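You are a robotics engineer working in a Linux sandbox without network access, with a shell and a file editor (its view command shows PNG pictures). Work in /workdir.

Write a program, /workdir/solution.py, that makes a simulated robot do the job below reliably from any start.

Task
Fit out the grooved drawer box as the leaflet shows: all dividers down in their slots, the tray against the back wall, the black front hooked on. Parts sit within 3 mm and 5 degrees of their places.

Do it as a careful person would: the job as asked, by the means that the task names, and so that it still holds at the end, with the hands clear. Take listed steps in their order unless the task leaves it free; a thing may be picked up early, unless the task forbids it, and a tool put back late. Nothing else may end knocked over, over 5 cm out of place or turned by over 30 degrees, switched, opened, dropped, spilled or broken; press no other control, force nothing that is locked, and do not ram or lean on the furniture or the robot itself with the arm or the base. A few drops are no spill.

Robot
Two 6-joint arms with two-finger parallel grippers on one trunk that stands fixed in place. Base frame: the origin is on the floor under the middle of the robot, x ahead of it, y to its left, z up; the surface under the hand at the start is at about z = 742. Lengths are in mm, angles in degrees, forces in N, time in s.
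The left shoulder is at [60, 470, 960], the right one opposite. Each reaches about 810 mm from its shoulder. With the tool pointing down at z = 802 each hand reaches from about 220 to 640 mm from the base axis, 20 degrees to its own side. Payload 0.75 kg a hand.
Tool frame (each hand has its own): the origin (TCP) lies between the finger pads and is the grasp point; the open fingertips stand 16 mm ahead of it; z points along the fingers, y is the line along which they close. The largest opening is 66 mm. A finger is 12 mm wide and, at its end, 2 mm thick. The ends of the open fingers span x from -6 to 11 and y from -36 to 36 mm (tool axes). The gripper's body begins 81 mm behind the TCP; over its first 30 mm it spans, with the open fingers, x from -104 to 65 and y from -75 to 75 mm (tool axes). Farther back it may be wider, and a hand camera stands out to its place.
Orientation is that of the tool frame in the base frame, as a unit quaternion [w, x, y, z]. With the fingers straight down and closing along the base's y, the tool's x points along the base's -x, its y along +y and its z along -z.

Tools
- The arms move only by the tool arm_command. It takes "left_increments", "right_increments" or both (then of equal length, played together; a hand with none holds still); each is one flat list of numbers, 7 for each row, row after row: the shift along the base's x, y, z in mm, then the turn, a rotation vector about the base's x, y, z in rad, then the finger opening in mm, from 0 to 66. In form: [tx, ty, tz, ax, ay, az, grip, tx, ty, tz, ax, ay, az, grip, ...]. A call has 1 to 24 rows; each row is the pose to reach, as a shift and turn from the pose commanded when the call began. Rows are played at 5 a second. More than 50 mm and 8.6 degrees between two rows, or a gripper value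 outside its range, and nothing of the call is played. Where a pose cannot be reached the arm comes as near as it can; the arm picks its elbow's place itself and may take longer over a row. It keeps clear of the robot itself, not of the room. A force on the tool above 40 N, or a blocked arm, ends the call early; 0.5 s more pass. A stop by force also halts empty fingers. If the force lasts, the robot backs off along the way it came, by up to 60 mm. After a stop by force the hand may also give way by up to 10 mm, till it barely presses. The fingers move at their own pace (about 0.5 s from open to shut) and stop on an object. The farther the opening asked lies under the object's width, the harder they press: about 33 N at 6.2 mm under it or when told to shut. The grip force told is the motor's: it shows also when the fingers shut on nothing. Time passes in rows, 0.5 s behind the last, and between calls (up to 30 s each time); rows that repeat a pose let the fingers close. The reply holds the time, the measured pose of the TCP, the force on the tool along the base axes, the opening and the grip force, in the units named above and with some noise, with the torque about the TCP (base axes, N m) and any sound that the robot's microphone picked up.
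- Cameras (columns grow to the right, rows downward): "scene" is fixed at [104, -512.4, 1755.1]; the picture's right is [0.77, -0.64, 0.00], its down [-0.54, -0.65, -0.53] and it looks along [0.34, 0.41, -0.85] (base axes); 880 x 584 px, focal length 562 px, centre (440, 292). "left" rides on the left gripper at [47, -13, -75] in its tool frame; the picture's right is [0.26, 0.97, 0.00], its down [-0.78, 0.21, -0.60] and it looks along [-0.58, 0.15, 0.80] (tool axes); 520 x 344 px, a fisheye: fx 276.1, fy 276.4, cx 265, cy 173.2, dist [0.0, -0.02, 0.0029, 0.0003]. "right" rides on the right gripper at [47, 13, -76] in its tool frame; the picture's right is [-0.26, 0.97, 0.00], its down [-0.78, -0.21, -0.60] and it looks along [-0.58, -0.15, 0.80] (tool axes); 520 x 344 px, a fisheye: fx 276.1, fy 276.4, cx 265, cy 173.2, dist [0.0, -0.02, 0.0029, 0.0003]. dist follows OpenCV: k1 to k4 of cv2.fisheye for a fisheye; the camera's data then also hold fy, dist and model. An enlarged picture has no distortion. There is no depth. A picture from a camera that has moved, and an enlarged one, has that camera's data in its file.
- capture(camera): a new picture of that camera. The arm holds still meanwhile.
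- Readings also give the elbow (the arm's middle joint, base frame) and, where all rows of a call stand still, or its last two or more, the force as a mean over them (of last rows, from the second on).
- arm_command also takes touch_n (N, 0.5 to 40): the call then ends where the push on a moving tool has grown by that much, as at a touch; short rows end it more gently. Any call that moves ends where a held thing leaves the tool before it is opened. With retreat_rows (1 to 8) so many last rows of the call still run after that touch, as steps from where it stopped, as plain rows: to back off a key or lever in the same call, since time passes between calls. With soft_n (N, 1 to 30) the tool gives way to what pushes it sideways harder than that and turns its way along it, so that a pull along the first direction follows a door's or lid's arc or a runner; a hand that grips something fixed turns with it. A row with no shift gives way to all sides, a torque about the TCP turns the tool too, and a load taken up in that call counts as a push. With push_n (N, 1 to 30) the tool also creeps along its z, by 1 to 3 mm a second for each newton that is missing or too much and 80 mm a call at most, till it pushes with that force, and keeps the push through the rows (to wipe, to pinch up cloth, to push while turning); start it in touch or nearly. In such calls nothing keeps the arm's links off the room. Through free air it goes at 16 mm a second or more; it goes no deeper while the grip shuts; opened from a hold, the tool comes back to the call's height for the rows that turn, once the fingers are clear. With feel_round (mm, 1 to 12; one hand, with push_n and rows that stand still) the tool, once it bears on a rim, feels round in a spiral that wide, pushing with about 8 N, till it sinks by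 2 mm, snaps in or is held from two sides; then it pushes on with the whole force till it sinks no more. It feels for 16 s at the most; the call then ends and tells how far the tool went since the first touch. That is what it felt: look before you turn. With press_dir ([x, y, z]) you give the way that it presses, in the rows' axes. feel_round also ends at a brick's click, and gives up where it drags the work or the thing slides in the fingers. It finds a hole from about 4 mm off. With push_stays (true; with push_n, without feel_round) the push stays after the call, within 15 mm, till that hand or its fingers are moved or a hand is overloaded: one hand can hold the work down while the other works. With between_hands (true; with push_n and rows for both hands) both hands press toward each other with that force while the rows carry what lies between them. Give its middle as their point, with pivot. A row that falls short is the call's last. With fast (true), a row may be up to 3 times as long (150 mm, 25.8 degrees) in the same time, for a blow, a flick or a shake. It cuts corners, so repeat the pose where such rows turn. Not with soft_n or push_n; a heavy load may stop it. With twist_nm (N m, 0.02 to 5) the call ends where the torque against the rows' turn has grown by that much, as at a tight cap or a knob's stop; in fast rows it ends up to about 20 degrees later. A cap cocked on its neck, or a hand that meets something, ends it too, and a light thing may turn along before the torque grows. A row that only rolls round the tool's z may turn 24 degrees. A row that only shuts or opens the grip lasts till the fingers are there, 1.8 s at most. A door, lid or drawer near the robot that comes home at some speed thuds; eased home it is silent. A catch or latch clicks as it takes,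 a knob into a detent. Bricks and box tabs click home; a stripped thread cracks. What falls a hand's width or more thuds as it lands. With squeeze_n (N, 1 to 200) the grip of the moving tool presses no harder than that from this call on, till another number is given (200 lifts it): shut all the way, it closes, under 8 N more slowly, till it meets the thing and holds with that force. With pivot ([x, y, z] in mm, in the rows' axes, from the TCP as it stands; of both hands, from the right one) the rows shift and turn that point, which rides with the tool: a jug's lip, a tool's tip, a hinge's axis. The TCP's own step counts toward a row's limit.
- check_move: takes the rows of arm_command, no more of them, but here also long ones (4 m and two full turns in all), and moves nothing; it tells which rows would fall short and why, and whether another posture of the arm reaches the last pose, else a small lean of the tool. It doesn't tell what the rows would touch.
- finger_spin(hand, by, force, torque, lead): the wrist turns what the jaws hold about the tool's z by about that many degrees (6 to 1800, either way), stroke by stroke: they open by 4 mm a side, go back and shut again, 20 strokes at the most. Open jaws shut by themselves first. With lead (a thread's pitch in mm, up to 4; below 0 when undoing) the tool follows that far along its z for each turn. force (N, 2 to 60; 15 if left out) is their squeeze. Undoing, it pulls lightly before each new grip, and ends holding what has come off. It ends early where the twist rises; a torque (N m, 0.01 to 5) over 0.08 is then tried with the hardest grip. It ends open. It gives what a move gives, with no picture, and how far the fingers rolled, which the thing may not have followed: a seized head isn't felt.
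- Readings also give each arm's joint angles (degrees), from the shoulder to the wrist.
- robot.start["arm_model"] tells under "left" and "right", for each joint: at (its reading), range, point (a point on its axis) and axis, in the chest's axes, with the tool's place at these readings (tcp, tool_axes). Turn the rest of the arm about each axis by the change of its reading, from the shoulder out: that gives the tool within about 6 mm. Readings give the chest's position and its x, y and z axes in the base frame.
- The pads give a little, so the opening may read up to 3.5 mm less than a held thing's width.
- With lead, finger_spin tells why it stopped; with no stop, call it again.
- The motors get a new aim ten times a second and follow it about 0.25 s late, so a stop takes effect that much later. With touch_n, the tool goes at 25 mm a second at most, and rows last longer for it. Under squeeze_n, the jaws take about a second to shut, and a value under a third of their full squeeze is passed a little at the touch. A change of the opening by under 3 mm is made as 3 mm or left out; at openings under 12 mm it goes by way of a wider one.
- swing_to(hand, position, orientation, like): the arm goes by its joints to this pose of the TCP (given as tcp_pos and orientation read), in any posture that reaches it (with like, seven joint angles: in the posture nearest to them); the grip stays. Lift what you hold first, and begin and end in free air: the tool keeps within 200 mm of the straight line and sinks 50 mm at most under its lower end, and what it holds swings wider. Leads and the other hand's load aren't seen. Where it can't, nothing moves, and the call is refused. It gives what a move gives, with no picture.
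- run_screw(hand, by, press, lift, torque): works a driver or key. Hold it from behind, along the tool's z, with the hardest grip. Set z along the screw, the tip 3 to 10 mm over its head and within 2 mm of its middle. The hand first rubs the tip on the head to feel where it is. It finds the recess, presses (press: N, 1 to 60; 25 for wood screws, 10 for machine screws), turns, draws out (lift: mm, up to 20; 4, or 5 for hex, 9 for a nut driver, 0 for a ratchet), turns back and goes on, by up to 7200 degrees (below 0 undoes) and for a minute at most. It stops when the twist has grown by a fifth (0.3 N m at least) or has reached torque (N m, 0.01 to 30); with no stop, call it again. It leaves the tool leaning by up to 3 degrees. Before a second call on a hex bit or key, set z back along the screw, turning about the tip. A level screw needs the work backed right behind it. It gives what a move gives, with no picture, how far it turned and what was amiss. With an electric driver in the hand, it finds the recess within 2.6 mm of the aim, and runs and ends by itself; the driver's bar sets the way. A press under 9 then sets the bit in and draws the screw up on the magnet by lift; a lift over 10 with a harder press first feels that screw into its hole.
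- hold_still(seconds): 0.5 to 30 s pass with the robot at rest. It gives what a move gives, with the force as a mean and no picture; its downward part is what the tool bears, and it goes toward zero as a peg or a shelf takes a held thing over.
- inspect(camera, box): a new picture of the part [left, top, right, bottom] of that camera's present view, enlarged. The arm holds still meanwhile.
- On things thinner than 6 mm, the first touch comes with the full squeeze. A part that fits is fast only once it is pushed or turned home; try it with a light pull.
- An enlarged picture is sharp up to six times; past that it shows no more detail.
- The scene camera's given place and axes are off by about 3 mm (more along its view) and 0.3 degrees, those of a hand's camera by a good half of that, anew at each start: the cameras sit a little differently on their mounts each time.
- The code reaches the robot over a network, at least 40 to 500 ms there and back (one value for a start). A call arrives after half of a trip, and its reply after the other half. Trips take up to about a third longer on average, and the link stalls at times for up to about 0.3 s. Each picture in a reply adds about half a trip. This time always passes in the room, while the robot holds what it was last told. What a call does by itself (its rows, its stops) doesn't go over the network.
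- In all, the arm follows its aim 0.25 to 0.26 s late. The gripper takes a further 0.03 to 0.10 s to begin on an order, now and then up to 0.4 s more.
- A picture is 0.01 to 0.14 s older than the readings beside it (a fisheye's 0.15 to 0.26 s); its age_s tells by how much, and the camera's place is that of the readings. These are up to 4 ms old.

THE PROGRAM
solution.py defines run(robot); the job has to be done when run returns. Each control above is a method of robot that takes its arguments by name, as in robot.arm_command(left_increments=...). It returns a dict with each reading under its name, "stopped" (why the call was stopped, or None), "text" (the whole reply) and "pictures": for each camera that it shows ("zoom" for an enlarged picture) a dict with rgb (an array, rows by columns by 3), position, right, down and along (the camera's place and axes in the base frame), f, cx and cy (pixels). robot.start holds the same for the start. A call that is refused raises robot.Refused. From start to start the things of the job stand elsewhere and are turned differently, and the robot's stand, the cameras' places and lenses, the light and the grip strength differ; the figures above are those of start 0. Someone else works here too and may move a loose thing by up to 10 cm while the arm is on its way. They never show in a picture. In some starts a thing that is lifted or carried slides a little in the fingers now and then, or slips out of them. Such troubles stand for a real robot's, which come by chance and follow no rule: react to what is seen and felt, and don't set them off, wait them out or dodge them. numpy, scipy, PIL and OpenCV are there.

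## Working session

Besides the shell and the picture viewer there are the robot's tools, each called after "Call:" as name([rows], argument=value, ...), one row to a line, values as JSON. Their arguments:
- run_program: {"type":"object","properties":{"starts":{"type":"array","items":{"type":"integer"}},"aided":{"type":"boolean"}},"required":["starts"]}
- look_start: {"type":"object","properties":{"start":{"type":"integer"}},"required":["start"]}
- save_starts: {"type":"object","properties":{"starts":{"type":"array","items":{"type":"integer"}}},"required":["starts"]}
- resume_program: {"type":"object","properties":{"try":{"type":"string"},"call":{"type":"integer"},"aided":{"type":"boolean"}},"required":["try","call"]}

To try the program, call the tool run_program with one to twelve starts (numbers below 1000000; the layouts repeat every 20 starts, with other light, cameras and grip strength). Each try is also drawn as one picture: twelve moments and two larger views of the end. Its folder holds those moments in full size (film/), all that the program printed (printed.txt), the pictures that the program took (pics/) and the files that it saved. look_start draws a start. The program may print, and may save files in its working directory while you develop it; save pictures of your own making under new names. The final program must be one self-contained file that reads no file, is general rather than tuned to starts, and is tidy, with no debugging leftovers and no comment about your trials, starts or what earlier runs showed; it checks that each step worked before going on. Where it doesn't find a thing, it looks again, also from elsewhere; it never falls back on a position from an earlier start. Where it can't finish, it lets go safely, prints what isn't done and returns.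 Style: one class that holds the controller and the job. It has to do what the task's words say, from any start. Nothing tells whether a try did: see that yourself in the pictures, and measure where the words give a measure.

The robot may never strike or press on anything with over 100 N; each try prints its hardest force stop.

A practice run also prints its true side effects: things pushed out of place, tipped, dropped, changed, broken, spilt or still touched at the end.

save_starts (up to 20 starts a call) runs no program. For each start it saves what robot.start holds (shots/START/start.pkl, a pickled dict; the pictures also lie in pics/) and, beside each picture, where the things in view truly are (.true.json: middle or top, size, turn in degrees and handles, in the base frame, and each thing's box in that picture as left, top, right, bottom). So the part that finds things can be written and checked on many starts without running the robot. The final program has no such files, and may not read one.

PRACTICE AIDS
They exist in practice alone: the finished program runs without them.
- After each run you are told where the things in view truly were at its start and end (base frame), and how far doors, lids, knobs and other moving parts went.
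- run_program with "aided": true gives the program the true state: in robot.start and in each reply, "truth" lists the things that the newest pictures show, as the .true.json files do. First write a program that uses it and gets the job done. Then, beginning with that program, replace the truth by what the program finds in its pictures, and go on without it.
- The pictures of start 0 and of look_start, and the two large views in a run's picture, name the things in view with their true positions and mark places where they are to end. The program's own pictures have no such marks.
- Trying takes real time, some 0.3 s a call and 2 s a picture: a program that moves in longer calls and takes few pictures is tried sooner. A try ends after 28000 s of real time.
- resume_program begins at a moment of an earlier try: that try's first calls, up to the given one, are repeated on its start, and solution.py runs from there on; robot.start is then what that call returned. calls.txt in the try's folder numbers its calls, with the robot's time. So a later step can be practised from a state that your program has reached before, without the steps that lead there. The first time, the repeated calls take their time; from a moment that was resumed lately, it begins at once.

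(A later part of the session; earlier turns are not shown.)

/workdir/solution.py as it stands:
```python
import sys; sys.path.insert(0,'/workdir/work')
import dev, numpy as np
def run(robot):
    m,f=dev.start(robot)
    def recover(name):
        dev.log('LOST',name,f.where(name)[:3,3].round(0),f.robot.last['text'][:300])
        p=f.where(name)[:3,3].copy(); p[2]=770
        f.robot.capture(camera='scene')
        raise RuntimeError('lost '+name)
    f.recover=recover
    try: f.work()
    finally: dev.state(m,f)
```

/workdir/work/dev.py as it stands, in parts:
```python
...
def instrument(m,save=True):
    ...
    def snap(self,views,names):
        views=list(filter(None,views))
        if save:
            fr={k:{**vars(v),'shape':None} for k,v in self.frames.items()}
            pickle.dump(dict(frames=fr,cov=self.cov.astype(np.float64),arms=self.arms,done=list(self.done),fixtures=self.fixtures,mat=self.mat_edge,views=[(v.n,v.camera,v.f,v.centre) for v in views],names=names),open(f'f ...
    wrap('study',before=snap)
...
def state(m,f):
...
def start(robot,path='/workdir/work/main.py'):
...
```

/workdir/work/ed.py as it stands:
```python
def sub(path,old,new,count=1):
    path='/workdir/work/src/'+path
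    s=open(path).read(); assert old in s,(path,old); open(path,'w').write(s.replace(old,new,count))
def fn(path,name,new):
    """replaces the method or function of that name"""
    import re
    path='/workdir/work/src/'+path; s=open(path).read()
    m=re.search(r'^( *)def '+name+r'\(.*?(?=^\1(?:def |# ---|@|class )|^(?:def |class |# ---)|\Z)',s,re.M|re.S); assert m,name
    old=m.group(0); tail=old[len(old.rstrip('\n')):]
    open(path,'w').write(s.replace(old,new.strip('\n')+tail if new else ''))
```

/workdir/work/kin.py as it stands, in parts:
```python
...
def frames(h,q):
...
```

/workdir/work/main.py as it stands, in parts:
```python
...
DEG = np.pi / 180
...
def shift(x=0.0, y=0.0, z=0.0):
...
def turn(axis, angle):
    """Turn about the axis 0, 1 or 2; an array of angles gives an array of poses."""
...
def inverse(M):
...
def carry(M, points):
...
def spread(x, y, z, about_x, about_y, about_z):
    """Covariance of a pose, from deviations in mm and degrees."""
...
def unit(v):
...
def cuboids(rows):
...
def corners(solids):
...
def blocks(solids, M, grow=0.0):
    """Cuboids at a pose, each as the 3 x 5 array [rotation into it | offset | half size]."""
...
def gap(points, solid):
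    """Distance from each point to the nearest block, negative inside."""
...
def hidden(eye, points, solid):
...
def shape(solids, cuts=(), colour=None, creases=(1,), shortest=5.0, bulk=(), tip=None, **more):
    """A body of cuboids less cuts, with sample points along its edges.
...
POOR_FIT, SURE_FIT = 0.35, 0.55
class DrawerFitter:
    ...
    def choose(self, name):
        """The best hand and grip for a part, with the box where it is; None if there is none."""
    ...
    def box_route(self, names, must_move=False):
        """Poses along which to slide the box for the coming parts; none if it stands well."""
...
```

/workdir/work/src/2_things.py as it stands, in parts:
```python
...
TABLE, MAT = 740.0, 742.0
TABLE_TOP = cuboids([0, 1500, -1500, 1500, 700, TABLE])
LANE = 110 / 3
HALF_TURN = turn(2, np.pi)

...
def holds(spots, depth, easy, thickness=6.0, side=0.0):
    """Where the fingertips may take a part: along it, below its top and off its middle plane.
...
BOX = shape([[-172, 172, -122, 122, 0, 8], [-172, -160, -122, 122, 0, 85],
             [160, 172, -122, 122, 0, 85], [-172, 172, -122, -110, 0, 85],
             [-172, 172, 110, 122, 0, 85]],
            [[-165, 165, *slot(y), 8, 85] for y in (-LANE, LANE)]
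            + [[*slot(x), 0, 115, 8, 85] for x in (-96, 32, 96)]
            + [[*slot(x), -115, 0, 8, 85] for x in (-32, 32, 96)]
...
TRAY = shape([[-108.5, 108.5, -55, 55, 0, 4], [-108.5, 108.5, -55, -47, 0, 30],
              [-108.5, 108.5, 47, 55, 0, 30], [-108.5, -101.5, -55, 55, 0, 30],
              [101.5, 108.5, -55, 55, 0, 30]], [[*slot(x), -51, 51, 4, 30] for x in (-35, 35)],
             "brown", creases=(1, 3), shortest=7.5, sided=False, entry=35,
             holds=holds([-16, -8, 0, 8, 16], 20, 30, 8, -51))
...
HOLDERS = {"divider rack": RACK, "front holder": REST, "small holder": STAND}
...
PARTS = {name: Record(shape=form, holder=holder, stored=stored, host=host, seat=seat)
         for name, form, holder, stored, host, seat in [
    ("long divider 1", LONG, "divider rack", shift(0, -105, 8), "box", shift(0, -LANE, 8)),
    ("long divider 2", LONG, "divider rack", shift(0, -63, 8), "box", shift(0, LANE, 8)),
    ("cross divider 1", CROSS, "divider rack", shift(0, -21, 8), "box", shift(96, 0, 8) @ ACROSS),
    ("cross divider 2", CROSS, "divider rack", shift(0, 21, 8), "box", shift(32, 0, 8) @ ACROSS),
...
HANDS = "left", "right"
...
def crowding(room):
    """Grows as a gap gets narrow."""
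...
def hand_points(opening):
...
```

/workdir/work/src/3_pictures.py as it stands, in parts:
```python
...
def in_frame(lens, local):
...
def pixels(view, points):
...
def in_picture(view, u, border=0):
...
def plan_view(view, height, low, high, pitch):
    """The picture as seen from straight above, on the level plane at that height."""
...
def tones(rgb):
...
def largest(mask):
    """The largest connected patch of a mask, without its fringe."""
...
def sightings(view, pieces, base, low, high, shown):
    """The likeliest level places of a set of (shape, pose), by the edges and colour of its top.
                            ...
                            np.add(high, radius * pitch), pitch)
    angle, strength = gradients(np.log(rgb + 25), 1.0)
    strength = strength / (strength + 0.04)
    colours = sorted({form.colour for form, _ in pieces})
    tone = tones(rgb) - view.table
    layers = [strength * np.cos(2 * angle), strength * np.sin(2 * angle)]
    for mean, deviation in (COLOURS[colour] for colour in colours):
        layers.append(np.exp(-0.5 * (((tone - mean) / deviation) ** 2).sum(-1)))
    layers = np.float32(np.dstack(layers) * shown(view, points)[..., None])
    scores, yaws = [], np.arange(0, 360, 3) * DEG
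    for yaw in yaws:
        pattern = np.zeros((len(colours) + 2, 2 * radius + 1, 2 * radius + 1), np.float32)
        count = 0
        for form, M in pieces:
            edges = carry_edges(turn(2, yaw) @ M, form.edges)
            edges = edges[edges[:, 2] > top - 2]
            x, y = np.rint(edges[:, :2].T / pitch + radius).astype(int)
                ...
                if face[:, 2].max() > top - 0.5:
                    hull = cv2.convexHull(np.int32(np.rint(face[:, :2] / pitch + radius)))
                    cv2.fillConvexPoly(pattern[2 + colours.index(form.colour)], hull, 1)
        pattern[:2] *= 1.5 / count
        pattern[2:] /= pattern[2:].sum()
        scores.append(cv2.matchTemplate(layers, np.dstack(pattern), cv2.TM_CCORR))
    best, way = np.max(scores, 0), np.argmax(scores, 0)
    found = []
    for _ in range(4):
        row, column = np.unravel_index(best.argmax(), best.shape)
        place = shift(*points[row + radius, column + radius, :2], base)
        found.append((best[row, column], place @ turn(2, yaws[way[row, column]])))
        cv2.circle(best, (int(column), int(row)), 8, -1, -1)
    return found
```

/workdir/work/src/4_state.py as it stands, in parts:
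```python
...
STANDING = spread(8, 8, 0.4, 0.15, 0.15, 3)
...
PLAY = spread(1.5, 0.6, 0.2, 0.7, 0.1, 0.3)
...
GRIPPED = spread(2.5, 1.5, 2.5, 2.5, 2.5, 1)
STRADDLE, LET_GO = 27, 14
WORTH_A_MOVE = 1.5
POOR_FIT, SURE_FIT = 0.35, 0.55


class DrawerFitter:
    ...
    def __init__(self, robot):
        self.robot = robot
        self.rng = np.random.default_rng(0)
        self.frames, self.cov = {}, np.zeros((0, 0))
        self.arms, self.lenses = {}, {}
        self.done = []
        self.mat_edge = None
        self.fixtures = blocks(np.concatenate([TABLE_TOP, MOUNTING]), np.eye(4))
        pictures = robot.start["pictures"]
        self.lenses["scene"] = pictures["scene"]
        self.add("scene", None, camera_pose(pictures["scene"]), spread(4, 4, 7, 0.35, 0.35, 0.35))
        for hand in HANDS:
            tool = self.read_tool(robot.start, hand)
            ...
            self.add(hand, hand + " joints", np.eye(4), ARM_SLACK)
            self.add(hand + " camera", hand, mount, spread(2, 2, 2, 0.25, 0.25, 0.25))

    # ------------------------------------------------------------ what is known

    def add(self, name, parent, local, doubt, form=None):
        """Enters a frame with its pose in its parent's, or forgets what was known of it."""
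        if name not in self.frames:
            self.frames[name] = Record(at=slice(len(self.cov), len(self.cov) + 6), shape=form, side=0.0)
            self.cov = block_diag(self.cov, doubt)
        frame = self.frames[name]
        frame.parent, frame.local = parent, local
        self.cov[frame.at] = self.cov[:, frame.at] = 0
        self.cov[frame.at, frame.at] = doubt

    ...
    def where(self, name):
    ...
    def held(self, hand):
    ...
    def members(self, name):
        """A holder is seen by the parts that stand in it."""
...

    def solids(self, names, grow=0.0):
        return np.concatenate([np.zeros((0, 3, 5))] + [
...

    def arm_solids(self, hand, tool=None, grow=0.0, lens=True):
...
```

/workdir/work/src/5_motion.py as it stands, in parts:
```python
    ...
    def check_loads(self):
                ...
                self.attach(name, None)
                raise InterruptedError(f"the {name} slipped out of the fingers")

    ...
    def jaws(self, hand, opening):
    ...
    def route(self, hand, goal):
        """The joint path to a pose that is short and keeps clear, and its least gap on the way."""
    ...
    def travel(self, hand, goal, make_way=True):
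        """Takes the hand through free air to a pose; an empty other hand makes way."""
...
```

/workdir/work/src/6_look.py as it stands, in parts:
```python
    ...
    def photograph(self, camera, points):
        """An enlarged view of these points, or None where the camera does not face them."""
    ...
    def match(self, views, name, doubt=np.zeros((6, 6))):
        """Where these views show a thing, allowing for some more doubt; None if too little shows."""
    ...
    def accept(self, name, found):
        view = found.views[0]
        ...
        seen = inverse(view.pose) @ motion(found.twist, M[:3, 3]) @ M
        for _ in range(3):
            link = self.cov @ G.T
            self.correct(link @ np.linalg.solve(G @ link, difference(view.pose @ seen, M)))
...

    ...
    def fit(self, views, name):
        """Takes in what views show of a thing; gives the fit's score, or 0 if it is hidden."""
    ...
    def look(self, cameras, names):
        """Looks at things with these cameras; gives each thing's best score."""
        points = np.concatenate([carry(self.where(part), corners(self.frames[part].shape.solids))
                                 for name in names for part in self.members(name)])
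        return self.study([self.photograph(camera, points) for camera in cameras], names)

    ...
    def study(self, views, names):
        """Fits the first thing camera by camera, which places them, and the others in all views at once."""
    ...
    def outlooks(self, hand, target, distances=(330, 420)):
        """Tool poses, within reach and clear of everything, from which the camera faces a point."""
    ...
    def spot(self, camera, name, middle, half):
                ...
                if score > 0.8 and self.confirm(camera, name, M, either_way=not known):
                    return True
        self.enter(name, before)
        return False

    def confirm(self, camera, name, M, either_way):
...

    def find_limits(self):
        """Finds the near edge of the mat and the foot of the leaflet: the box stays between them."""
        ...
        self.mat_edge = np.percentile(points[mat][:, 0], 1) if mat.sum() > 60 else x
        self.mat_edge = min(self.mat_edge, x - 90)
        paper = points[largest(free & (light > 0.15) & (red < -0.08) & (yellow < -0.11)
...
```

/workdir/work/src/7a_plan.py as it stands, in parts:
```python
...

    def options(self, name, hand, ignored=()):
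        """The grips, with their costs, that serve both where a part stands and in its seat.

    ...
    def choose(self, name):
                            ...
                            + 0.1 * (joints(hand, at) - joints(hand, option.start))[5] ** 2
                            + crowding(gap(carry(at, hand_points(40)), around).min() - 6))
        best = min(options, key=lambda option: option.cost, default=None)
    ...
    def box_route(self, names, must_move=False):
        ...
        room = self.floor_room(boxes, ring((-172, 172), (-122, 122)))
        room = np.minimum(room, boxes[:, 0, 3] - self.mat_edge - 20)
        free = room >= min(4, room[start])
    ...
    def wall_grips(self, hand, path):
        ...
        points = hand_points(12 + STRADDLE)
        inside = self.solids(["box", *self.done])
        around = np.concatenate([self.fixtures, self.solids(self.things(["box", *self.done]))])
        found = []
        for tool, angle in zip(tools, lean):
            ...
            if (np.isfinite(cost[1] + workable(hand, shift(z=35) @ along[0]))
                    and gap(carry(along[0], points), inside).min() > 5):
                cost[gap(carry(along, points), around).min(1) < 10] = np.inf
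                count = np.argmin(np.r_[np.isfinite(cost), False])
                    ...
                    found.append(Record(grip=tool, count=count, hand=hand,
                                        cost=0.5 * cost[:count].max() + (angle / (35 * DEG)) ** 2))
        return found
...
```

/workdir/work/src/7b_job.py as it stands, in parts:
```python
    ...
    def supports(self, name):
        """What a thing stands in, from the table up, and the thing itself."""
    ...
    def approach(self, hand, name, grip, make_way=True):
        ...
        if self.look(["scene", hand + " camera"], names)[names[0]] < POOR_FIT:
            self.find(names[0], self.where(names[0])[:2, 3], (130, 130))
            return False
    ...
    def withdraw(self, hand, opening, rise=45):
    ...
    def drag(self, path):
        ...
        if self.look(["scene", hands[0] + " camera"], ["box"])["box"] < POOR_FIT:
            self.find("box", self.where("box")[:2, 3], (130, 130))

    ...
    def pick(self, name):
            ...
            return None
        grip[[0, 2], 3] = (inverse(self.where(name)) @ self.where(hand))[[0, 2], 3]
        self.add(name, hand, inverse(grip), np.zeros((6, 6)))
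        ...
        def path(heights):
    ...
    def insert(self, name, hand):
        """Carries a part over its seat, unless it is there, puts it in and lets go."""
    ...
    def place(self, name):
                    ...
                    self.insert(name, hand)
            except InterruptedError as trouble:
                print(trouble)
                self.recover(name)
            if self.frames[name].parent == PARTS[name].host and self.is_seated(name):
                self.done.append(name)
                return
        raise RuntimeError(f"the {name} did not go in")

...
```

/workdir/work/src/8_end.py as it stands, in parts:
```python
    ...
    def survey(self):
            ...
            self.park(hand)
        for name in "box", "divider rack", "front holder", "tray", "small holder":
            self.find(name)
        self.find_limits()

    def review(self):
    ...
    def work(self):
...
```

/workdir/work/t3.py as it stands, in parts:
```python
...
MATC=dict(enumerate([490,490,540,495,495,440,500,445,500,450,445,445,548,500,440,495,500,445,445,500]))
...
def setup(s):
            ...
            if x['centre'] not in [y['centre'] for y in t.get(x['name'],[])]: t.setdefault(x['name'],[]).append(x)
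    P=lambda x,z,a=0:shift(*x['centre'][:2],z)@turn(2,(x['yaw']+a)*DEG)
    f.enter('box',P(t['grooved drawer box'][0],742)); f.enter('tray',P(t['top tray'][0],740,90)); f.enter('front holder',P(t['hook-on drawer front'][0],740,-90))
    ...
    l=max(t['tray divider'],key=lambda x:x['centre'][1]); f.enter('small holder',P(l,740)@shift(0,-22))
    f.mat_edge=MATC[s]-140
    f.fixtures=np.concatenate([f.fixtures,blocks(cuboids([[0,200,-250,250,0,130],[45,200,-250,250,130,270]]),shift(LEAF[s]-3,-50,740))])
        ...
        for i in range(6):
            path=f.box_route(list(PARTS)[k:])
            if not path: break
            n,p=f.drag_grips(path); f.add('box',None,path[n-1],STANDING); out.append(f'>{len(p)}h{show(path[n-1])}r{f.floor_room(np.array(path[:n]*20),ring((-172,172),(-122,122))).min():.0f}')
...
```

View /workdir/runs/018_start49/film.png

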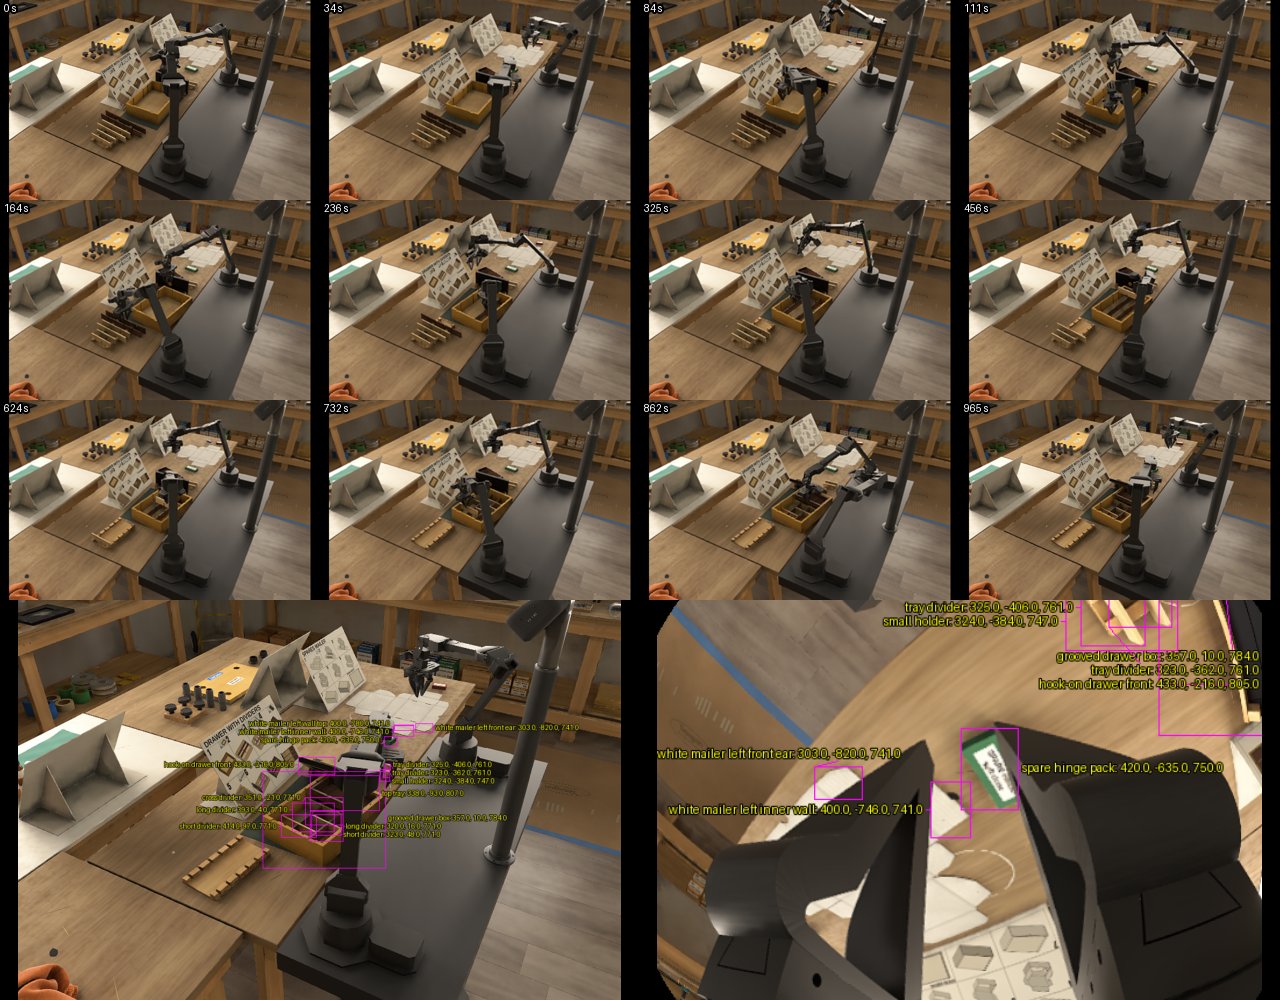

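```bash
cd /workdir/work; cat moved.py; python3 moved.py 018_start49 2>&1 | cut -c1-200 | tail -12; for r in ../runs/01[3-8]*; do echo $r $(awk '/\] place/{exit} /^    #/{printf "%s %s %s | ", $1,$2,($3 ~ /:/ ? $4 : $3)}' $r/log.txt); done | cut -c1-330; cat tr.py | head -30
```

```text
"""python3 moved.py RUN...: when standing things truly changed place"""
import sys,tape,numpy as np,re
for tag in sys.argv[1:]:
    run=tape.rundir(tag); calls=tape.pickles(run+'/calls.pkl'); last={}; base=calls[0][1].get('base',0)
    marks=[(int(a),b) for a,b in re.findall(r'^\[(\d+) t\d+\] (insert .*|pick .*|drag .*)$',open(run+'/log.txt').read(),re.M)]
    for n,(name,kw,r) in enumerate(calls):
        if not isinstance(r,dict): continue
        for t in r.get('truth') or []:
            k=t['name']
            if 'divider' in k and 'holder' not in k or 'mailer' in k: continue
            p=np.array(t['centre']); 
            if k in last and np.abs(p-last[k][0]).max()>4 and last[k][0][2]<806 and abs(p[2]-last[k][0][2])<3:
                print(tag,k,last[k][0],last[k][2],'->',p,t['yaw'],'calls',last[k][1],n+base,[m for m in marks if m[0]<n+base][-1:])
            last[k]=p,n+base,t['yaw']
018_start49 grooved drawer box [445. -35. 784.] -90.0 -> [357.  10. 785.] -100.0 calls 55 56 [(32, 'drag 9 to [361.  10.] -100')]
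018_start49 hook-on drawer front [ 432. -273.  805.] -92.0 -> [ 433. -216.  805.] -92.0 calls 476 477 [(473, 'insert tray right')]
../runs/013_start20 #10s box: 0.83 | #12s divider 0.81 | #12s divider 0.50 | #14s front 0.79 | #14s front 0.45 | #16s tray: 0.82 | #18s small 0.77 | #18s small 0.77 | #24s box: 0.86 | #25l box: 0.71 | #30s box: 0.86 | #31r box: 0.74 | #48s box: 0.85 | #49l box: 0.56 | #54s divider 0.83 | #55l divider 0.54 | #55l divider rack | #
../runs/013_start23 #10s box: 0.88 | #12s divider 0.78 | #12s divider 0.52 | #14s front 0.52 | #14s front 0.83 | #16s tray: 0.84 | #18s small 0.75 | #18s small 0.75 | #24s box: 0.90 | #25l box: 0.90 | #30s box: 0.88 | #31r box: 0.77 | #47s box: 0.86 | #48l box: 0.81 | #51s divider 0.80 | #52l divider 0.58 | #51s #52l long | #65r
../runs/014_start23 #218r box: 0.66 | #219s box: 0.85 | #218r cross divider | #218r cross divider | #224r box: 0.68 | #224r cross divider | #224r cross divider | #230r box: 0.69 | #234r box: 0.72 |
../runs/015_start23 #218r box: 0.66 | #219s box: 0.85 | #218r cross divider | #218r cross divider |
../runs/016_start20 #10s box: 0.83 | #12s divider 0.81 | #12s divider 0.50 | #14s front 0.79 | #14s front 0.45 | #16s tray: 0.82 | #18s small 0.76 | #18s small 0.76 | #24s box: 0.86 | #25l box: 0.62 | #30s box: 0.86 | #31r box: 0.66 | #47s box: 0.85 | #48l box: 0.47 | #48l box 0.44 | #53s divider 0.83 | #54l divider 0.51 | #54l 
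../runs/016_start23 #10s box: 0.88 | #12s divider 0.78 | #12s divider 0.52 | #14s front 0.52 | #14s front 0.81 | #16s tray: 0.84 | #18s small 0.75 | #18s small 0.75 | #24s box: 0.90 | #25l box: 0.91 | #30s box: 0.88 | #31r box: 0.80 | #47s box: 0.86 | #48l box: 0.78 | #52s divider 0.80 | #53l divider 0.57 | #52s #53l long | #68r
../runs/017_start20
../runs/017_start23
../runs/018_start42 #11s box: 0.79 | #13s divider 0.76 | #13s divider 0.44 | #15s front 0.80 | #15s front 0.76 | #17s tray: 0.79 | #19s small 0.74 | #19s small 0.74 |
../runs/018_start49 #8s box: 0.86 | #10s divider 0.77 | #10s divider 0.49 | #12s front 0.20 | #12s front 0.35 | #13s front 0.25 | #13s front 0.44 | #19r tray: 0.63 | #21s small 0.22 | #21s small 0.28 | #22s small 0.18 | #22s small 0.23 | #25r small 0.37 | #25r small 0.38 | #26r small 0.30 | #26r small 0.27 | #31l small 0.51 | #3
../runs/018_start51 #11s box: 0.86 | #13s divider 0.81 | #13s divider 0.49 | #15s front 0.47 | #15s front 0.83 | #17s tray: 0.75 | #19s small 0.78 | #19s small 0.78 |
../runs/018_start52 #9s box: 0.85 | #11s divider 0.78 | #11s divider 0.54 | #13s front 0.45 | #13s front 0.82 | #15s tray: 0.26 | #16s tray: 0.25 | #20r tray: 0.73 | #22s small 0.73 | #22s small 0.73 |
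"""python3 tr.py RUN from to [name]: truth and readings along calls"""
import sys,tape,numpy as np
calls=tape.pickles(tape.rundir(sys.argv[1])+'/calls.pkl'); base=calls[0][1].get('base',0); key=sys.argv[4] if len(sys.argv)>4 else None
for n in range(int(sys.argv[2]),min(int(sys.argv[3])+1,len(calls)+base)):
    name,kw,r=calls[n-base]
    if not isinstance(r,dict): print(n,name,r); continue
    s=f'{n} {name[:7]}'
    if 'left_tcp_pos' in r: s+=f" t{r['clock']:.0f}"+''.join(f" {h[0].upper()}{np.round(r[h+'_tcp_pos']).astype(int)} o{r[h+'_opening']} F{np.round(r[h+'_ft_force']).astype(int)}" for h in ('left','right') if name!='arm_command' or h+'_increments' in kw)+(f" {r['stopped']}" if r['stopped'] else '')
    if key: s+=' '+str([(t['centre'],t['yaw'],t['tilt']) for t in r.get('truth') or [] if key in t['name']])
    print(s)
```

```bash
cd /workdir/work; python3 tr.py 018_start49 472 482 front | cut -c1-260; python3 tr.py 018_start49 472 482 'top tray' | cut -c1-200 | tail -9; grep -n "front" ../runs/018_start49/log.txt | tail -4; cat ../runs/018_start49/printed.txt
```

```text
472 arm_com t779 R[ 559 -400  767] o35.0 F[ 2  0 -2] [([432.0, -273.0, 805.0], -92.0, 0), ([432.0, -274.0, 754.0], -92.0, 0)]
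473 arm_com t780 R[ 559 -400  767] o7.5 F[5 0 0] [([432.0, -273.0, 805.0], -92.0, 0), ([432.0, -274.0, 754.0], -92.0, 0)]
474 arm_com t783 R[ 557 -401  824] o7.5 F[ 2  1 -4] [([432.0, -273.0, 805.0], -92.0, 0), ([432.0, -274.0, 754.0], -92.0, 0)]
475 arm_com t790 L[ 216   61 1001] o20.0 F[  5 -12   0] [([432.0, -273.0, 805.0], -92.0, 0), ([432.0, -274.0, 754.0], -92.0, 0)]
476 arm_com t792 L[ 164   78 1028] o20.0 F[0 0 0] [([432.0, -273.0, 805.0], -92.0, 0), ([432.0, -274.0, 754.0], -92.0, 0)]
477 arm_com t798 R[360 -76 918] o7.5 F[ 2  2 -7] [([433.0, -216.0, 805.0], -92.0, 48), ([432.0, -256.0, 771.0], -92.0, 44)]
478 arm_com t801 R[345 -35 884] o7.5 F[-3 -4 -4] [([433.0, -216.0, 805.0], -92.0, 48), ([432.0, -256.0, 771.0], -92.0, 44)]
479 arm_com t802 L[ 164   79 1028] o66.0 F[ 0  1 -2] [([433.0, -216.0, 805.0], -92.0, 48), ([432.0, -256.0, 771.0], -92.0, 44)]
480 arm_com t811 L[ 164   62 1098] o66.0 F[-1  2  0] [([433.0, -216.0, 805.0], -92.0, 48), ([432.0, -256.0, 771.0], -92.0, 44)]
481 arm_com t817 L[  98   -4 1148] o66.0 F[ 0 -2  2] [([433.0, -216.0, 805.0], -92.0, 48), ([432.0, -256.0, 771.0], -92.0, 44)]
482 arm_com t820 L[  70  -84 1068] o66.0 F[-4 -8  1] [([433.0, -216.0, 805.0], -92.0, 48), ([432.0, -256.0, 771.0], -92.0, 44)]
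474 arm_com t783 R[ 557 -401  824] o7.5 F[ 2  1 -4] [([536.0, -449.0, 812.0], -112.0, 0)]
475 arm_com t790 L[ 216   61 1001] o20.0 F[  5 -12   0] [([537.0, -448.0, 813.0], -112.0, 0)]
476 arm_com t792 L[ 164   78 1028] o20.0 F[0 0 0] [([537.0, -448.0, 813.0], -112.0, 0)]
477 arm_com t798 R[360 -76 918] o7.5 F[ 2  2 -7] [([351.0, -130.0, 905.0], -101.0, 0)]
478 arm_com t801 R[345 -35 884] o7.5 F[-3 -4 -4] [([337.0, -90.0, 871.0], -100.0, 0)]
479 arm_com t802 L[ 164   79 1028] o66.0 F[ 0  1 -2] [([337.0, -90.0, 872.0], -100.0, 0)]
480 arm_com t811 L[ 164   62 1098] o66.0 F[-1  2  0] [([337.0, -89.0, 872.0], -100.0, 0)]
481 arm_com t817 L[  98   -4 1148] o66.0 F[ 0 -2  2] [([338.0, -89.0, 873.0], -100.0, 0)]
482 arm_com t820 L[  70  -84 1068] o66.0 F[-4 -8  1] [([338.0, -89.0, 873.0], -100.0, 0)]
14:    #13s front holder: 0.25 n151 d[-24.3   3.3   0.1][-0.  -0.   0.1]
15:    #13s front holder: 0.44 n115 d[24.3 -3.2  0.1][0.  0.  0.1]
645:  front holder: [378.4 611.3 740. ] yaw -180.0 tilt 0.0 in None side 0
646:  front: [378.4 611.3 748. ] yaw -180.0 tilt 0.0 in front holder side 0
Stopped: the small holder was not found.
Not fitted: tray divider 1, tray divider 2, front
```

```bash
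cd /workdir/work; cp -r src src_018; cat > e1.py <<'E'
from ed import *
sub('2_things.py','LANE = 110 / 3\n','''SEARCH_GRID = np.array(list(product(range(260, 741, 20), range(-680, 681, 20), [TABLE + 25])))
LANE = 110 / 3
''')
fn('6_look.py','shown','''
    def sees(self, camera, eye, points, screens):
        """Which points a camera at this pose has in its frame and not behind these blocks."""
        free = in_frame(self.lenses[camera], carry(inverse(eye), points))
        for some in np.array_split(np.nonzero(free)[0], 1 + free.sum() // 1000):
            free[some] = ~hidden(eye[:3, 3], points[some], screens)
        return free

    def shown(self, view, points, sought=()):
        """Which of a fine grid of points the view shows, free of the arms and of known things."""
        coarse = points[::3, ::3]
        screens = self.screens(view.camera, sought)
        screens[:, :, 4] += 4
        free = (self.sees(view.camera, view.pose, coarse.reshape(-1, 3), screens).reshape(coarse.shape[:2])
                & in_picture(view, pixels(view, coarse), 2))
        return free.repeat(3, 0).repeat(3, 1)[:points.shape[0], :points.shape[1]]
''')
fn('6_look.py','spot','''
    def spot(self, view, name, area, least):
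        """Searches what a view shows of some points on the table for a standing thing."""
        low, high = area[:, :2].min(0) - 10, area[:, :2].max(0) + 10
        before = self.where(name)
        sought = [name, *self.members(name), *(self.done if name == "box" else ())]
        view.pose = self.where(view.camera)
        points, rgb = plan_view(view, TABLE, low - 100, high + 100, 6.0)
        free = self.shown(view, points, sought)
        if free.sum() < 300:
            return False
        view.table = np.median(tones(rgb)[free], 0)
        pieces = [(self.frames[part].shape, inverse(before) @ self.where(part)) for part in self.members(name)]
        others = self.solids(self.things(sought))
        for score, M in sightings(view, pieces, MAT if name == "box" else TABLE, low, high,
                                  lambda points: self.shown(view, points, sought)):
            if M[:2, 0] @ before[:2, 0] < 0:
                M = M @ HALF_TURN
            if (score > 0.8 and gap(M[:3, 3] + [[0, 0, 15]], others)[0] > 22
                    and self.confirm(view.camera, name, M, before[2, 3] < 0, least)):
                return True
        self.add(name, None, before, STANDING)
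        return False
''')
fn('6_look.py','enter','')
fn('6_look.py','confirm','''
    def confirm(self, camera, name, M, either_way, least):
        """Takes a close look at a sighting and keeps it if its score is at least so high."""
        self.add(name, None, M, STANDING)
        view = self.photograph(camera, self.outline([name]))
        fits = []
        for place in (M, M @ HALF_TURN)[:1 + (either_way and name in HOLDERS)] if view else ():
            self.add(name, None, place, STANDING)
            found = self.match([view], name)
            if found and found.score > least and found.count >= 25:
                fits.append((found, place))
        if fits:
            found, place = max(fits, key=lambda fit: fit[0].score)
            self.add(name, None, place, STANDING)
            self.accept(name, found)
        return bool(fits)

    def scout(self, points, need):
        """Takes an empty hand to where its camera shows most of what is needed; gives that camera."""
        options = []
        for hand in (hand for hand in HANDS if not self.held(hand)):
            self.jaws(hand, 66)
            camera, things = hand + " camera", self.solids(self.things(), 10)
            for target in points[self.rng.choice(len(points), 3, p=need / need.sum())]:
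                tools = self.outlooks(hand, target, (430, 520))
                for tool in tools[tools[:, 2, 3] > 1040][:20]:
                    eye = tool @ self.frames[camera].local
                    free = self.sees(camera, eye, points, np.concatenate(
                        [things, self.arm_solids(hand, tool, 12, lens=False)]))
                    way = unit(eye[:3, 3] - points)
                    options.append((free * need @ (way[:, 2] * way @ -eye[:3, 2:3])[:, 0] ** 2, hand, tool))
        for _, hand, tool in sorted(options, key=lambda option: -option[0])[:8]:
            if self.route(hand, tool)[0] < 10 and self.travel(hand, tool):
                return hand + " camera"
        return "scene"
'''.replace("(way[:, 2] * way @ -eye[:3, 2:3])[:, 0] ** 2","(way[:, 2] * (way @ eye[:3, 2])) ** 2"))
fn('6_look.py','find','''
    def find(self, *names):
        """Searches for standing things with the scene camera, then with the hands' cameras
        wherever few pictures have reached; first of all near the place where one stood."""
        missing, seen = list(names), np.zeros(len(SEARCH_GRID))
        last = self.where(names[0])[:3, 3]
        for attempt in range(14):
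            near = (np.abs(SEARCH_GRID - last).max(1) < 130) | (last[2] < 0) | (attempt > 4)
            points = SEARCH_GRID[near]
            camera = self.scout(points, 0.3 ** seen[near]) if attempt % 5 else "scene"
            sought = [part for name in missing for part in (name, *self.members(name))]
            screens = self.screens(camera, sought)
            screens[:, :, 4] += 12
            free = self.sees(camera, self.where(camera), points, screens)
            seen[near] += free
            view = self.photograph(camera, points[free]) if free.sum() > 10 else None
            missing = [name for name in missing
                       if not (view and self.spot(view, name, points[free], 0.58 - 0.007 * attempt))]
            if not missing:
                return
        raise RuntimeError(f"the {missing[0]} was not found")
''')
fn('6_look.py','find_limits','''
    def find_leaflet(self):
        """Finds the foot of the standing leaflet and counts it among the fixtures."""
        x, y = self.where("box")[:2, 3]
        low, high = (220, y - 450), (900, y + 450)
        view = self.photograph("scene", np.array(list(product(*zip(low, high), [TABLE]))))
        points, rgb = plan_view(view, TABLE, low, high, 4.0)
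        free, tone = self.shown(view, points), tones(rgb)
        light, red, yellow = np.moveaxis(tone - np.median(tone[free & (points[..., 0] < 650)], 0), -1, 0)
        paper = points[largest(free & (light > 0.15) & (red < -0.08) & (yellow < -0.11)
                               & (points[..., 0] > x + 100))]
        foot = shift(self.outline(["box"])[:, 0].max() + 30, y, TABLE)
        width = -300, 300
        if len(paper) > 300:
            lines = []
            for yaw in np.arange(-20, 21) * DEG:
                local = carry(turn(2, -yaw), paper)
                first = np.percentile(local[:, 0], 0.3)
                lines.append((local[local[:, 0] < first + 10, 1], turn(2, yaw) @ shift(first - 3, 0, TABLE)))
            along, foot = max(lines, key=lambda line: len(line[0]))
            width = min(along.min(), along.max() - 430), max(along.max(), along.min() + 430)
        self.fixtures = np.concatenate([self.fixtures, blocks(
            cuboids([[0, 200, *width, 0, 130], [45, 200, *width, 130, 270]]), foot)])
''')
sub('6_look.py','''        points = np.concatenate([carry(self.where(part), corners(self.frames[part].shape.solids))
                                 for name in names for part in self.members(name)])
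        return self.study([self.photograph(camera, points) for camera in cameras], names)''',
'''        return self.study([self.photograph(camera, self.outline(names)) for camera in cameras], names)''')
sub('4_state.py','''    def solids(self, names''','''    def outline(self, names):
        return np.concatenate([carry(self.where(part), corners(self.frames[part].shape.solids))
                               for name in names for part in self.members(name)])

    def solids(self, names''')
sub('4_state.py','''        self.mat_edge = None
''','''        self.nearest = None
        self.misses = 0
''')
sub('4_state.py','''spread(2, 2, 2, 0.25, 0.25, 0.25))
''','''spread(2, 2, 2, 0.25, 0.25, 0.25))
        for name, form in {"box": BOX, "tray": TRAY, **HOLDERS}.items():
            self.add(name, None, NOT_FOUND, STANDING, form)
        for name, plan in PARTS.items():
            if plan.holder:
                self.add(name, plan.holder, plan.stored, PLAY, plan.shape)
''')
sub('4_state.py','STRADDLE, LET_GO','NOT_FOUND = shift(z=-1000)\nSTRADDLE, LET_GO')
sub('3_pictures.py','shown(view, points)[..., None]','shown(points)[..., None]')
sub('3_pictures.py','for _ in range(4):\n        row','for _ in range(3):\n        row')
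sub('7a_plan.py','boxes[:, 0, 3] - self.mat_edge - 20','boxes[:, 0, 3] - self.nearest')
sub('7a_plan.py','''        inside = self.solids(["box", *self.done])
''','''        inside = self.solids(["box", *self.done])
        shut = hand_points(16)
''')
sub('7a_plan.py','''                    and gap(carry(along[0], points), inside).min() > 5):''','''                    and gap(carry(along[0], points), inside).min() > 5
                    and gap(carry(along[0], shut), inside).min() > 0):''')
sub('7a_plan.py','''cost=0.5 * cost[:count].max() + (angle / (35 * DEG)) ** 2))''','''cost=0.5 * cost[:count].max() + (angle / (35 * DEG)) ** 2 + self.whim()))''')
sub('7a_plan.py','''                            + crowding(gap(carry(at, hand_points(40)), around).min() - 6))''','''                            + crowding(gap(carry(at, hand_points(40)), around).min() - 6) + self.whim())''')
sub('7a_plan.py','''    def options(''','''    def whim(self):
        """A random addition to a cost, so that a grip that has just failed is not chosen over and over."""
        return self.misses * self.rng.random()

    def options(''')
sub('7b_job.py','''self.find(names[0], self.where(names[0])[:2, 3], (130, 130))''','self.find(names[0])')
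sub('7b_job.py','''self.find("box", self.where("box")[:2, 3], (130, 130))''','self.find("box")',2)
sub('7b_job.py','''                return True
        self.withdraw(hand, hold.thickness + STRADDLE)
''','''                return True
            self.misses += 1
        self.withdraw(hand, hold.thickness + STRADDLE)
''')
sub('7b_job.py','''                self.done.append(name)
''','''                self.done.append(name)
                self.misses = 0
''')
sub('8_end.py','''        for name in "box", "divider rack", "front holder", "tray", "small holder":
            self.find(name)
        self.find_limits()
''','''        self.find("box", "divider rack", "front holder", "tray", "small holder")
        self.find_leaflet()
        self.nearest = self.where("box")[0, 3] - MAT_ROOM
''')
sub('4_state.py','WORTH_A_MOVE = 1.5\n','WORTH_A_MOVE = 1.5\nMAT_ROOM = 130.0  # how far the box may come toward the robot with its middle still on the mat\n')
E
python3 e1.py; sed -i 's/mat=self.mat_edge/mat=self.nearest/; s/f.mat_edge=S\[.mat.\]/f.nearest=S["mat"]/; s/f.mat_edge,/f.nearest,/' dev.py
python3 - <<'E'
s=open('/workdir/work/t3.py').read()
s=s.replace("    P=lambda","    f.enter=lambda n,M:f.add(n,None,M,STANDING)\n    P=lambda").replace("f.mat_edge=MATC[s]-140","f.nearest=f.where('box')[0,3]-MAT_ROOM")
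open('/workdir/work/t3.py','w').write(s)
E
python3 dev.py; (python3 t3.py 0 1 2 3 4 5 6 7 8 9 > o1 2>&1 &  python3 t3.py 10 11 12 13 14 15 16 17 18 19 > o2 2>&1; wait); cat o1 o2
```

```text
0 (495,-35,-90) >2h(387,25,-110)r13 lL0/0:0.2 lL-12/10:0.8 cL-56/10:0.6 cL0/10:0.1 sL21/0:0.8 sL-28/0:0.2 >2h(411,-95,0)r20 tR0/-10:0.6 tR-7/20:1.1 tR0/10:0.1 fR0/0:0.1 15s
1 (489,36,65) >2h(381,48,75)r37 lL0/-10:0.3 lL0/0:0.1 cL0/0:0.0 cL0/0:0.0 sL-28/10:0.4 sL21/-10:0.6 >2h(417,-60,-5)r18 tR0/-10:0.2 tR0/40:2.2 tR-7/10:0.3 fR0/0:0.1 17s
Traceback (most recent call last):
  File "/workdir/work/t3.py", line 32, in <module>
    o=f.choose(name); tip=(o.grip@FINGERTIP)[:3,3]
                           ^^^^^^
AttributeError: 'NoneType' object has no attribute 'grip'
10 (446,59,5) lL-12/20:0.5 lL0/0:0.0 cL56/-20:1.6 cL7/-10:0.4 sL-28/10:0.4 sL21/0:0.7 >2h(422,-109,-5)r18 tR0/0:0.6 tR0/20:0.8 tR0/10:0.1 fR0/0:0.1 15s
11 (476,-121,-86) >2h(380,-25,-176)r20 lL12/0:0.2 lL52/-30:2.3 cL-7/0:0.1 cL0/10:0.3 sL21/-10:0.6 sL-35/30:2.6 >2h(380,-145,174)r16 tR0/0:0.0 tR0/0:0.1 tR0/0:0.1 fR0/20:0.8 17s
12 (550,35,60) >2h(442,95,80)r26 lL0/-10:0.4 lL0/0:0.2 cL0/0:0.0 cL0/0:0.0 sL-28/10:0.3 sL28/0:0.7 >2h(430,-61,-0)r18 tR8/-10:0.6 tR0/40:2.2 tR0/20:1.0 fR0/0:0.1 14s
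13 (507,81,-168) >2h(411,81,-158)r26 lL0/0:0.1 lL0/-10:0.3 cL0/0:0.0 cL0/0:0.0 sL21/0:0.9 sL-28/10:0.3 tR-8/20:1.0 tR0/0:0.0 >2h(423,69,-103)r26 >2h(423,-39,-8)r22 tR-7/20:0.9 fR0/0:0.1 14s
14 (447,-89,3) >2h(375,31,3)r16 lL-12/10:0.2 lL0/0:0.0 cL0/-20:0.7 cL14/0:0.1 sL-28/0:0.2 sL21/0:0.8 >2h(423,-137,3)r16 tR0/0:0.1 tR-7/10:0.5 tR0/10:0.1 fR0/0:0.1 15s
15 (517,-114,-175) >2h(406,-30,-115)r13 lL-12/10:0.7 >2h(394,6,-115)r4 lL-52/20:1.8 cL-56/10:0.8 cL-7/10:0.2 sL-28/0:1.0 sL-28/0:0.2 >2h(418,-114,-65)r4 tR0/10:0.9 tR0/0:0.2 tR0/0:0.2 fR0/-20:0.5 17s
16 (495,11,170) >2h(399,59,-170)r24 lL0/0:0.0 lL12/-10:0.2 cL0/0:0.0 cL0/0:0.0 sL21/0:0.7 sL-21/20:0.6 >2h(411,-49,160)r24 tR-8/0:0.1 tR0/0:0.2 tR0/-10:0.3 fR0/30:1.4 16s
17 (459,-69,-55) >2h(375,-9,-105)r-12 lL0/0:0.2 lL-12/20:0.9 cL-56/20:1.8 cL0/20:0.5 sL21/0:0.7 sL-28/0:0.2 >2h(411,-93,-65)r28 tR0/0:0.7 tR7/-20:0.8 tR0/0:0.2 fR0/-20:0.5 14s
18 (448,-3,-173) >2h(388,33,-173)r18 lL0/0:0.0 lL0/-20:0.5 cL0/0:0.0 cL0/0:0.1 sL21/0:0.6 sL-21/20:0.9 >2h(376,-75,107)r22 tR0/0:0.1 tR0/0:0.2 tR-7/20:0.8 fR0/0:0.9 16s
19 (502,31,177) >2h(394,67,-173)r28 lL0/0:0.0 lL12/0:0.1 cL0/0:0.1 cL0/0:0.1 sL21/0:0.6 sL-42/10:0.7 >2h(394,-77,167)r18 tR0/0:0.0 tR0/0:0.1 tR0/0:0.1 fR-8/20:1.7 18s
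```

```bash
cd /workdir/work; python3 - <<'E'
s=open('/workdir/work/t3.py').read()
s=s.replace("path=f.box_route(list(PARTS)[k:])\n            if not path: break","ok=f.choose(name) is not None; path=f.box_route(list(PARTS)[k:],not ok)\n            if not path or ok and i>2: break")
s=s.replace("o=f.choose(name); tip","o=f.choose(name)\n        if o is None: raise RuntimeError('NO '+name)\n        tip")
open('/workdir/work/t3.py','w').write(s)
E
(python3 t3.py 2 3 4 5 > o1 2>&1 &  python3 t3.py 6 7 8 9 > o2 2>&1; wait); cat o1 o2
```

```text
2 (559,-80,-76) >2h(439,40,-6)r24 lL-12/20:0.5 lL-12/0:0.1 >2h(451,4,34)r18 cL56/-10:0.6 cL0/-20:0.5 sL-28/20:0.6 >2h(451,-68,-6)r18 sL28/0:1.0 >2h(451,-140,4)r40 tR8/-10:0.5 tR-7/20:0.8 tR0/10:0.3 fR0/0:0.1 23s
3 (491,-2,-173) >2h(395,46,-173)r20 lL0/0:0.0 lL12/-10:0.2 cL0/0:0.1 cL0/0:0.1 sL21/0:0.6 sL-28/20:0.9 >2h(395,-50,167)r20 tR0/0:0.0 tR0/0:0.1 tR0/0:0.1 fR0/30:1.6 18s
4 (506,45,170) >2h(410,45,-170)r27 lL0/0:0.0 lL12/-20:0.6 cL0/0:0.0 cL0/0:0.0 sL21/0:0.7 sL-35/20:0.8 >2h(410,-51,160)r26 tR0/0:0.0 tR14/-10:1.0 tR0/0:0.3 fR0/30:1.8 19s
5 (437,-45,-177) >2h(377,15,-177)r18 lL0/0:0.0 lL12/-20:0.5 cL0/0:0.1 cL0/0:0.1 sL21/0:0.6 sL-42/20:1.2 >2h(365,-69,103)r18 tR0/0:0.1 tR-7/0:0.3 tR0/20:0.8 fR0/0:1.0 27s
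6 (495,-35,-90) >2h(387,25,-110)r17 lL0/0:0.2 lL-12/10:0.8 cL-56/10:0.6 cL0/10:0.1 sL21/0:0.8 sL-28/0:0.2 >2h(399,-59,160)r16 tR0/0:0.0 tR0/0:0.2 tR0/0:0.2 fR0/20:1.3 22s
7 (446,-140,-177) >2h(374,28,-177)r16 lL0/0:0.0 lL12/-10:0.3 cL0/0:0.1 cL0/0:0.1 sL21/0:0.6 sL-35/20:0.9 >2h(398,-92,163)r16 tR0/0:0.0 tR0/0:0.1 tR0/0:0.1 fR0/20:1.0 20s
8 (496,-34,63) >2h(388,50,-177)r22 lL0/0:0.0 lL0/-10:0.2 cL0/0:0.0 cL0/0:0.0 sL21/0:0.7 sL-28/20:0.7 >2h(400,-82,-67)r20 tR0/10:1.0 tR0/10:0.2 tR0/0:0.1 fR0/-30:1.1 22s
9 (445,-35,-90) >2h(373,37,-110)r19 lL0/0:0.2 lL0/10:0.4 cL0/20:0.5 cL-14/0:0.1 sL21/0:0.7 sL21/0:0.1 tR0/0:0.1 tR7/0:0.1 tR0/0:0.0 >2h(361,-47,-80)r6 fR0/-50:4.6 16s
```

```bash
cd /workdir/work; cat > e2.py <<'E'
from ed import *
sub('5_motion.py','''raise InterruptedError(f"the {name} slipped out of the fingers")''','''raise InterruptedError(hand)''')
sub('7b_job.py','''            except InterruptedError as trouble:
                print(trouble)
                self.recover(name)
''','''            except InterruptedError as slip:
                print(f"The {name} slipped out of the fingers.")
                self.recover(name, *slip.args)
''')
sub('7b_job.py','''        grip[[0, 2], 3] = (inv''','''        frame = self.frames[name]
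        frame.origin = frame.parent, frame.local
        grip[[0, 2], 3] = (inv''')
fn('7b_job.py','recover','''
    def recover(self, name, hand):
        plan, cameras = PARTS[name], ["scene", hand + " camera"]
        self.withdraw(hand, plan.shape.holds.thickness + LET_GO, 70)
        self.jaws(hand, 66)
        for parent, local in self.frames[name].origin, (plan.host, plan.seat):
            self.add(name, parent, local, PLAY if parent else STANDING)
            if self.look(cameras, self.supports(name))[name] > SURE_FIT:
                return
        raise RuntimeError(f"the {name} was lost")
''')
E
python3 e2.py; python3 dev.py; cat > sol_dev.py <<'E'
import sys; sys.path.insert(0,'/workdir/work')
import dev, numpy as np
def run(robot):
    m,f=dev.start(robot)
    try: f.work()
    finally: dev.state(m,f)
E
cat > sol_survey.py <<'E'
import sys; sys.path.insert(0,'/workdir/work')
import dev, numpy as np
def run(robot):
    m,f=dev.start(robot)
    try: f.survey()
    except RuntimeError as e: print(e)
    finally: dev.state(m,f)
    print(f.robot.n,'calls',{n:f.where(n)[:2,3].round(0).tolist() for n in ("box", "divider rack", "front holder", "tray", "small holder")})
E
cp sol_survey.py ../solution.py
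```

```text
(no output)
```

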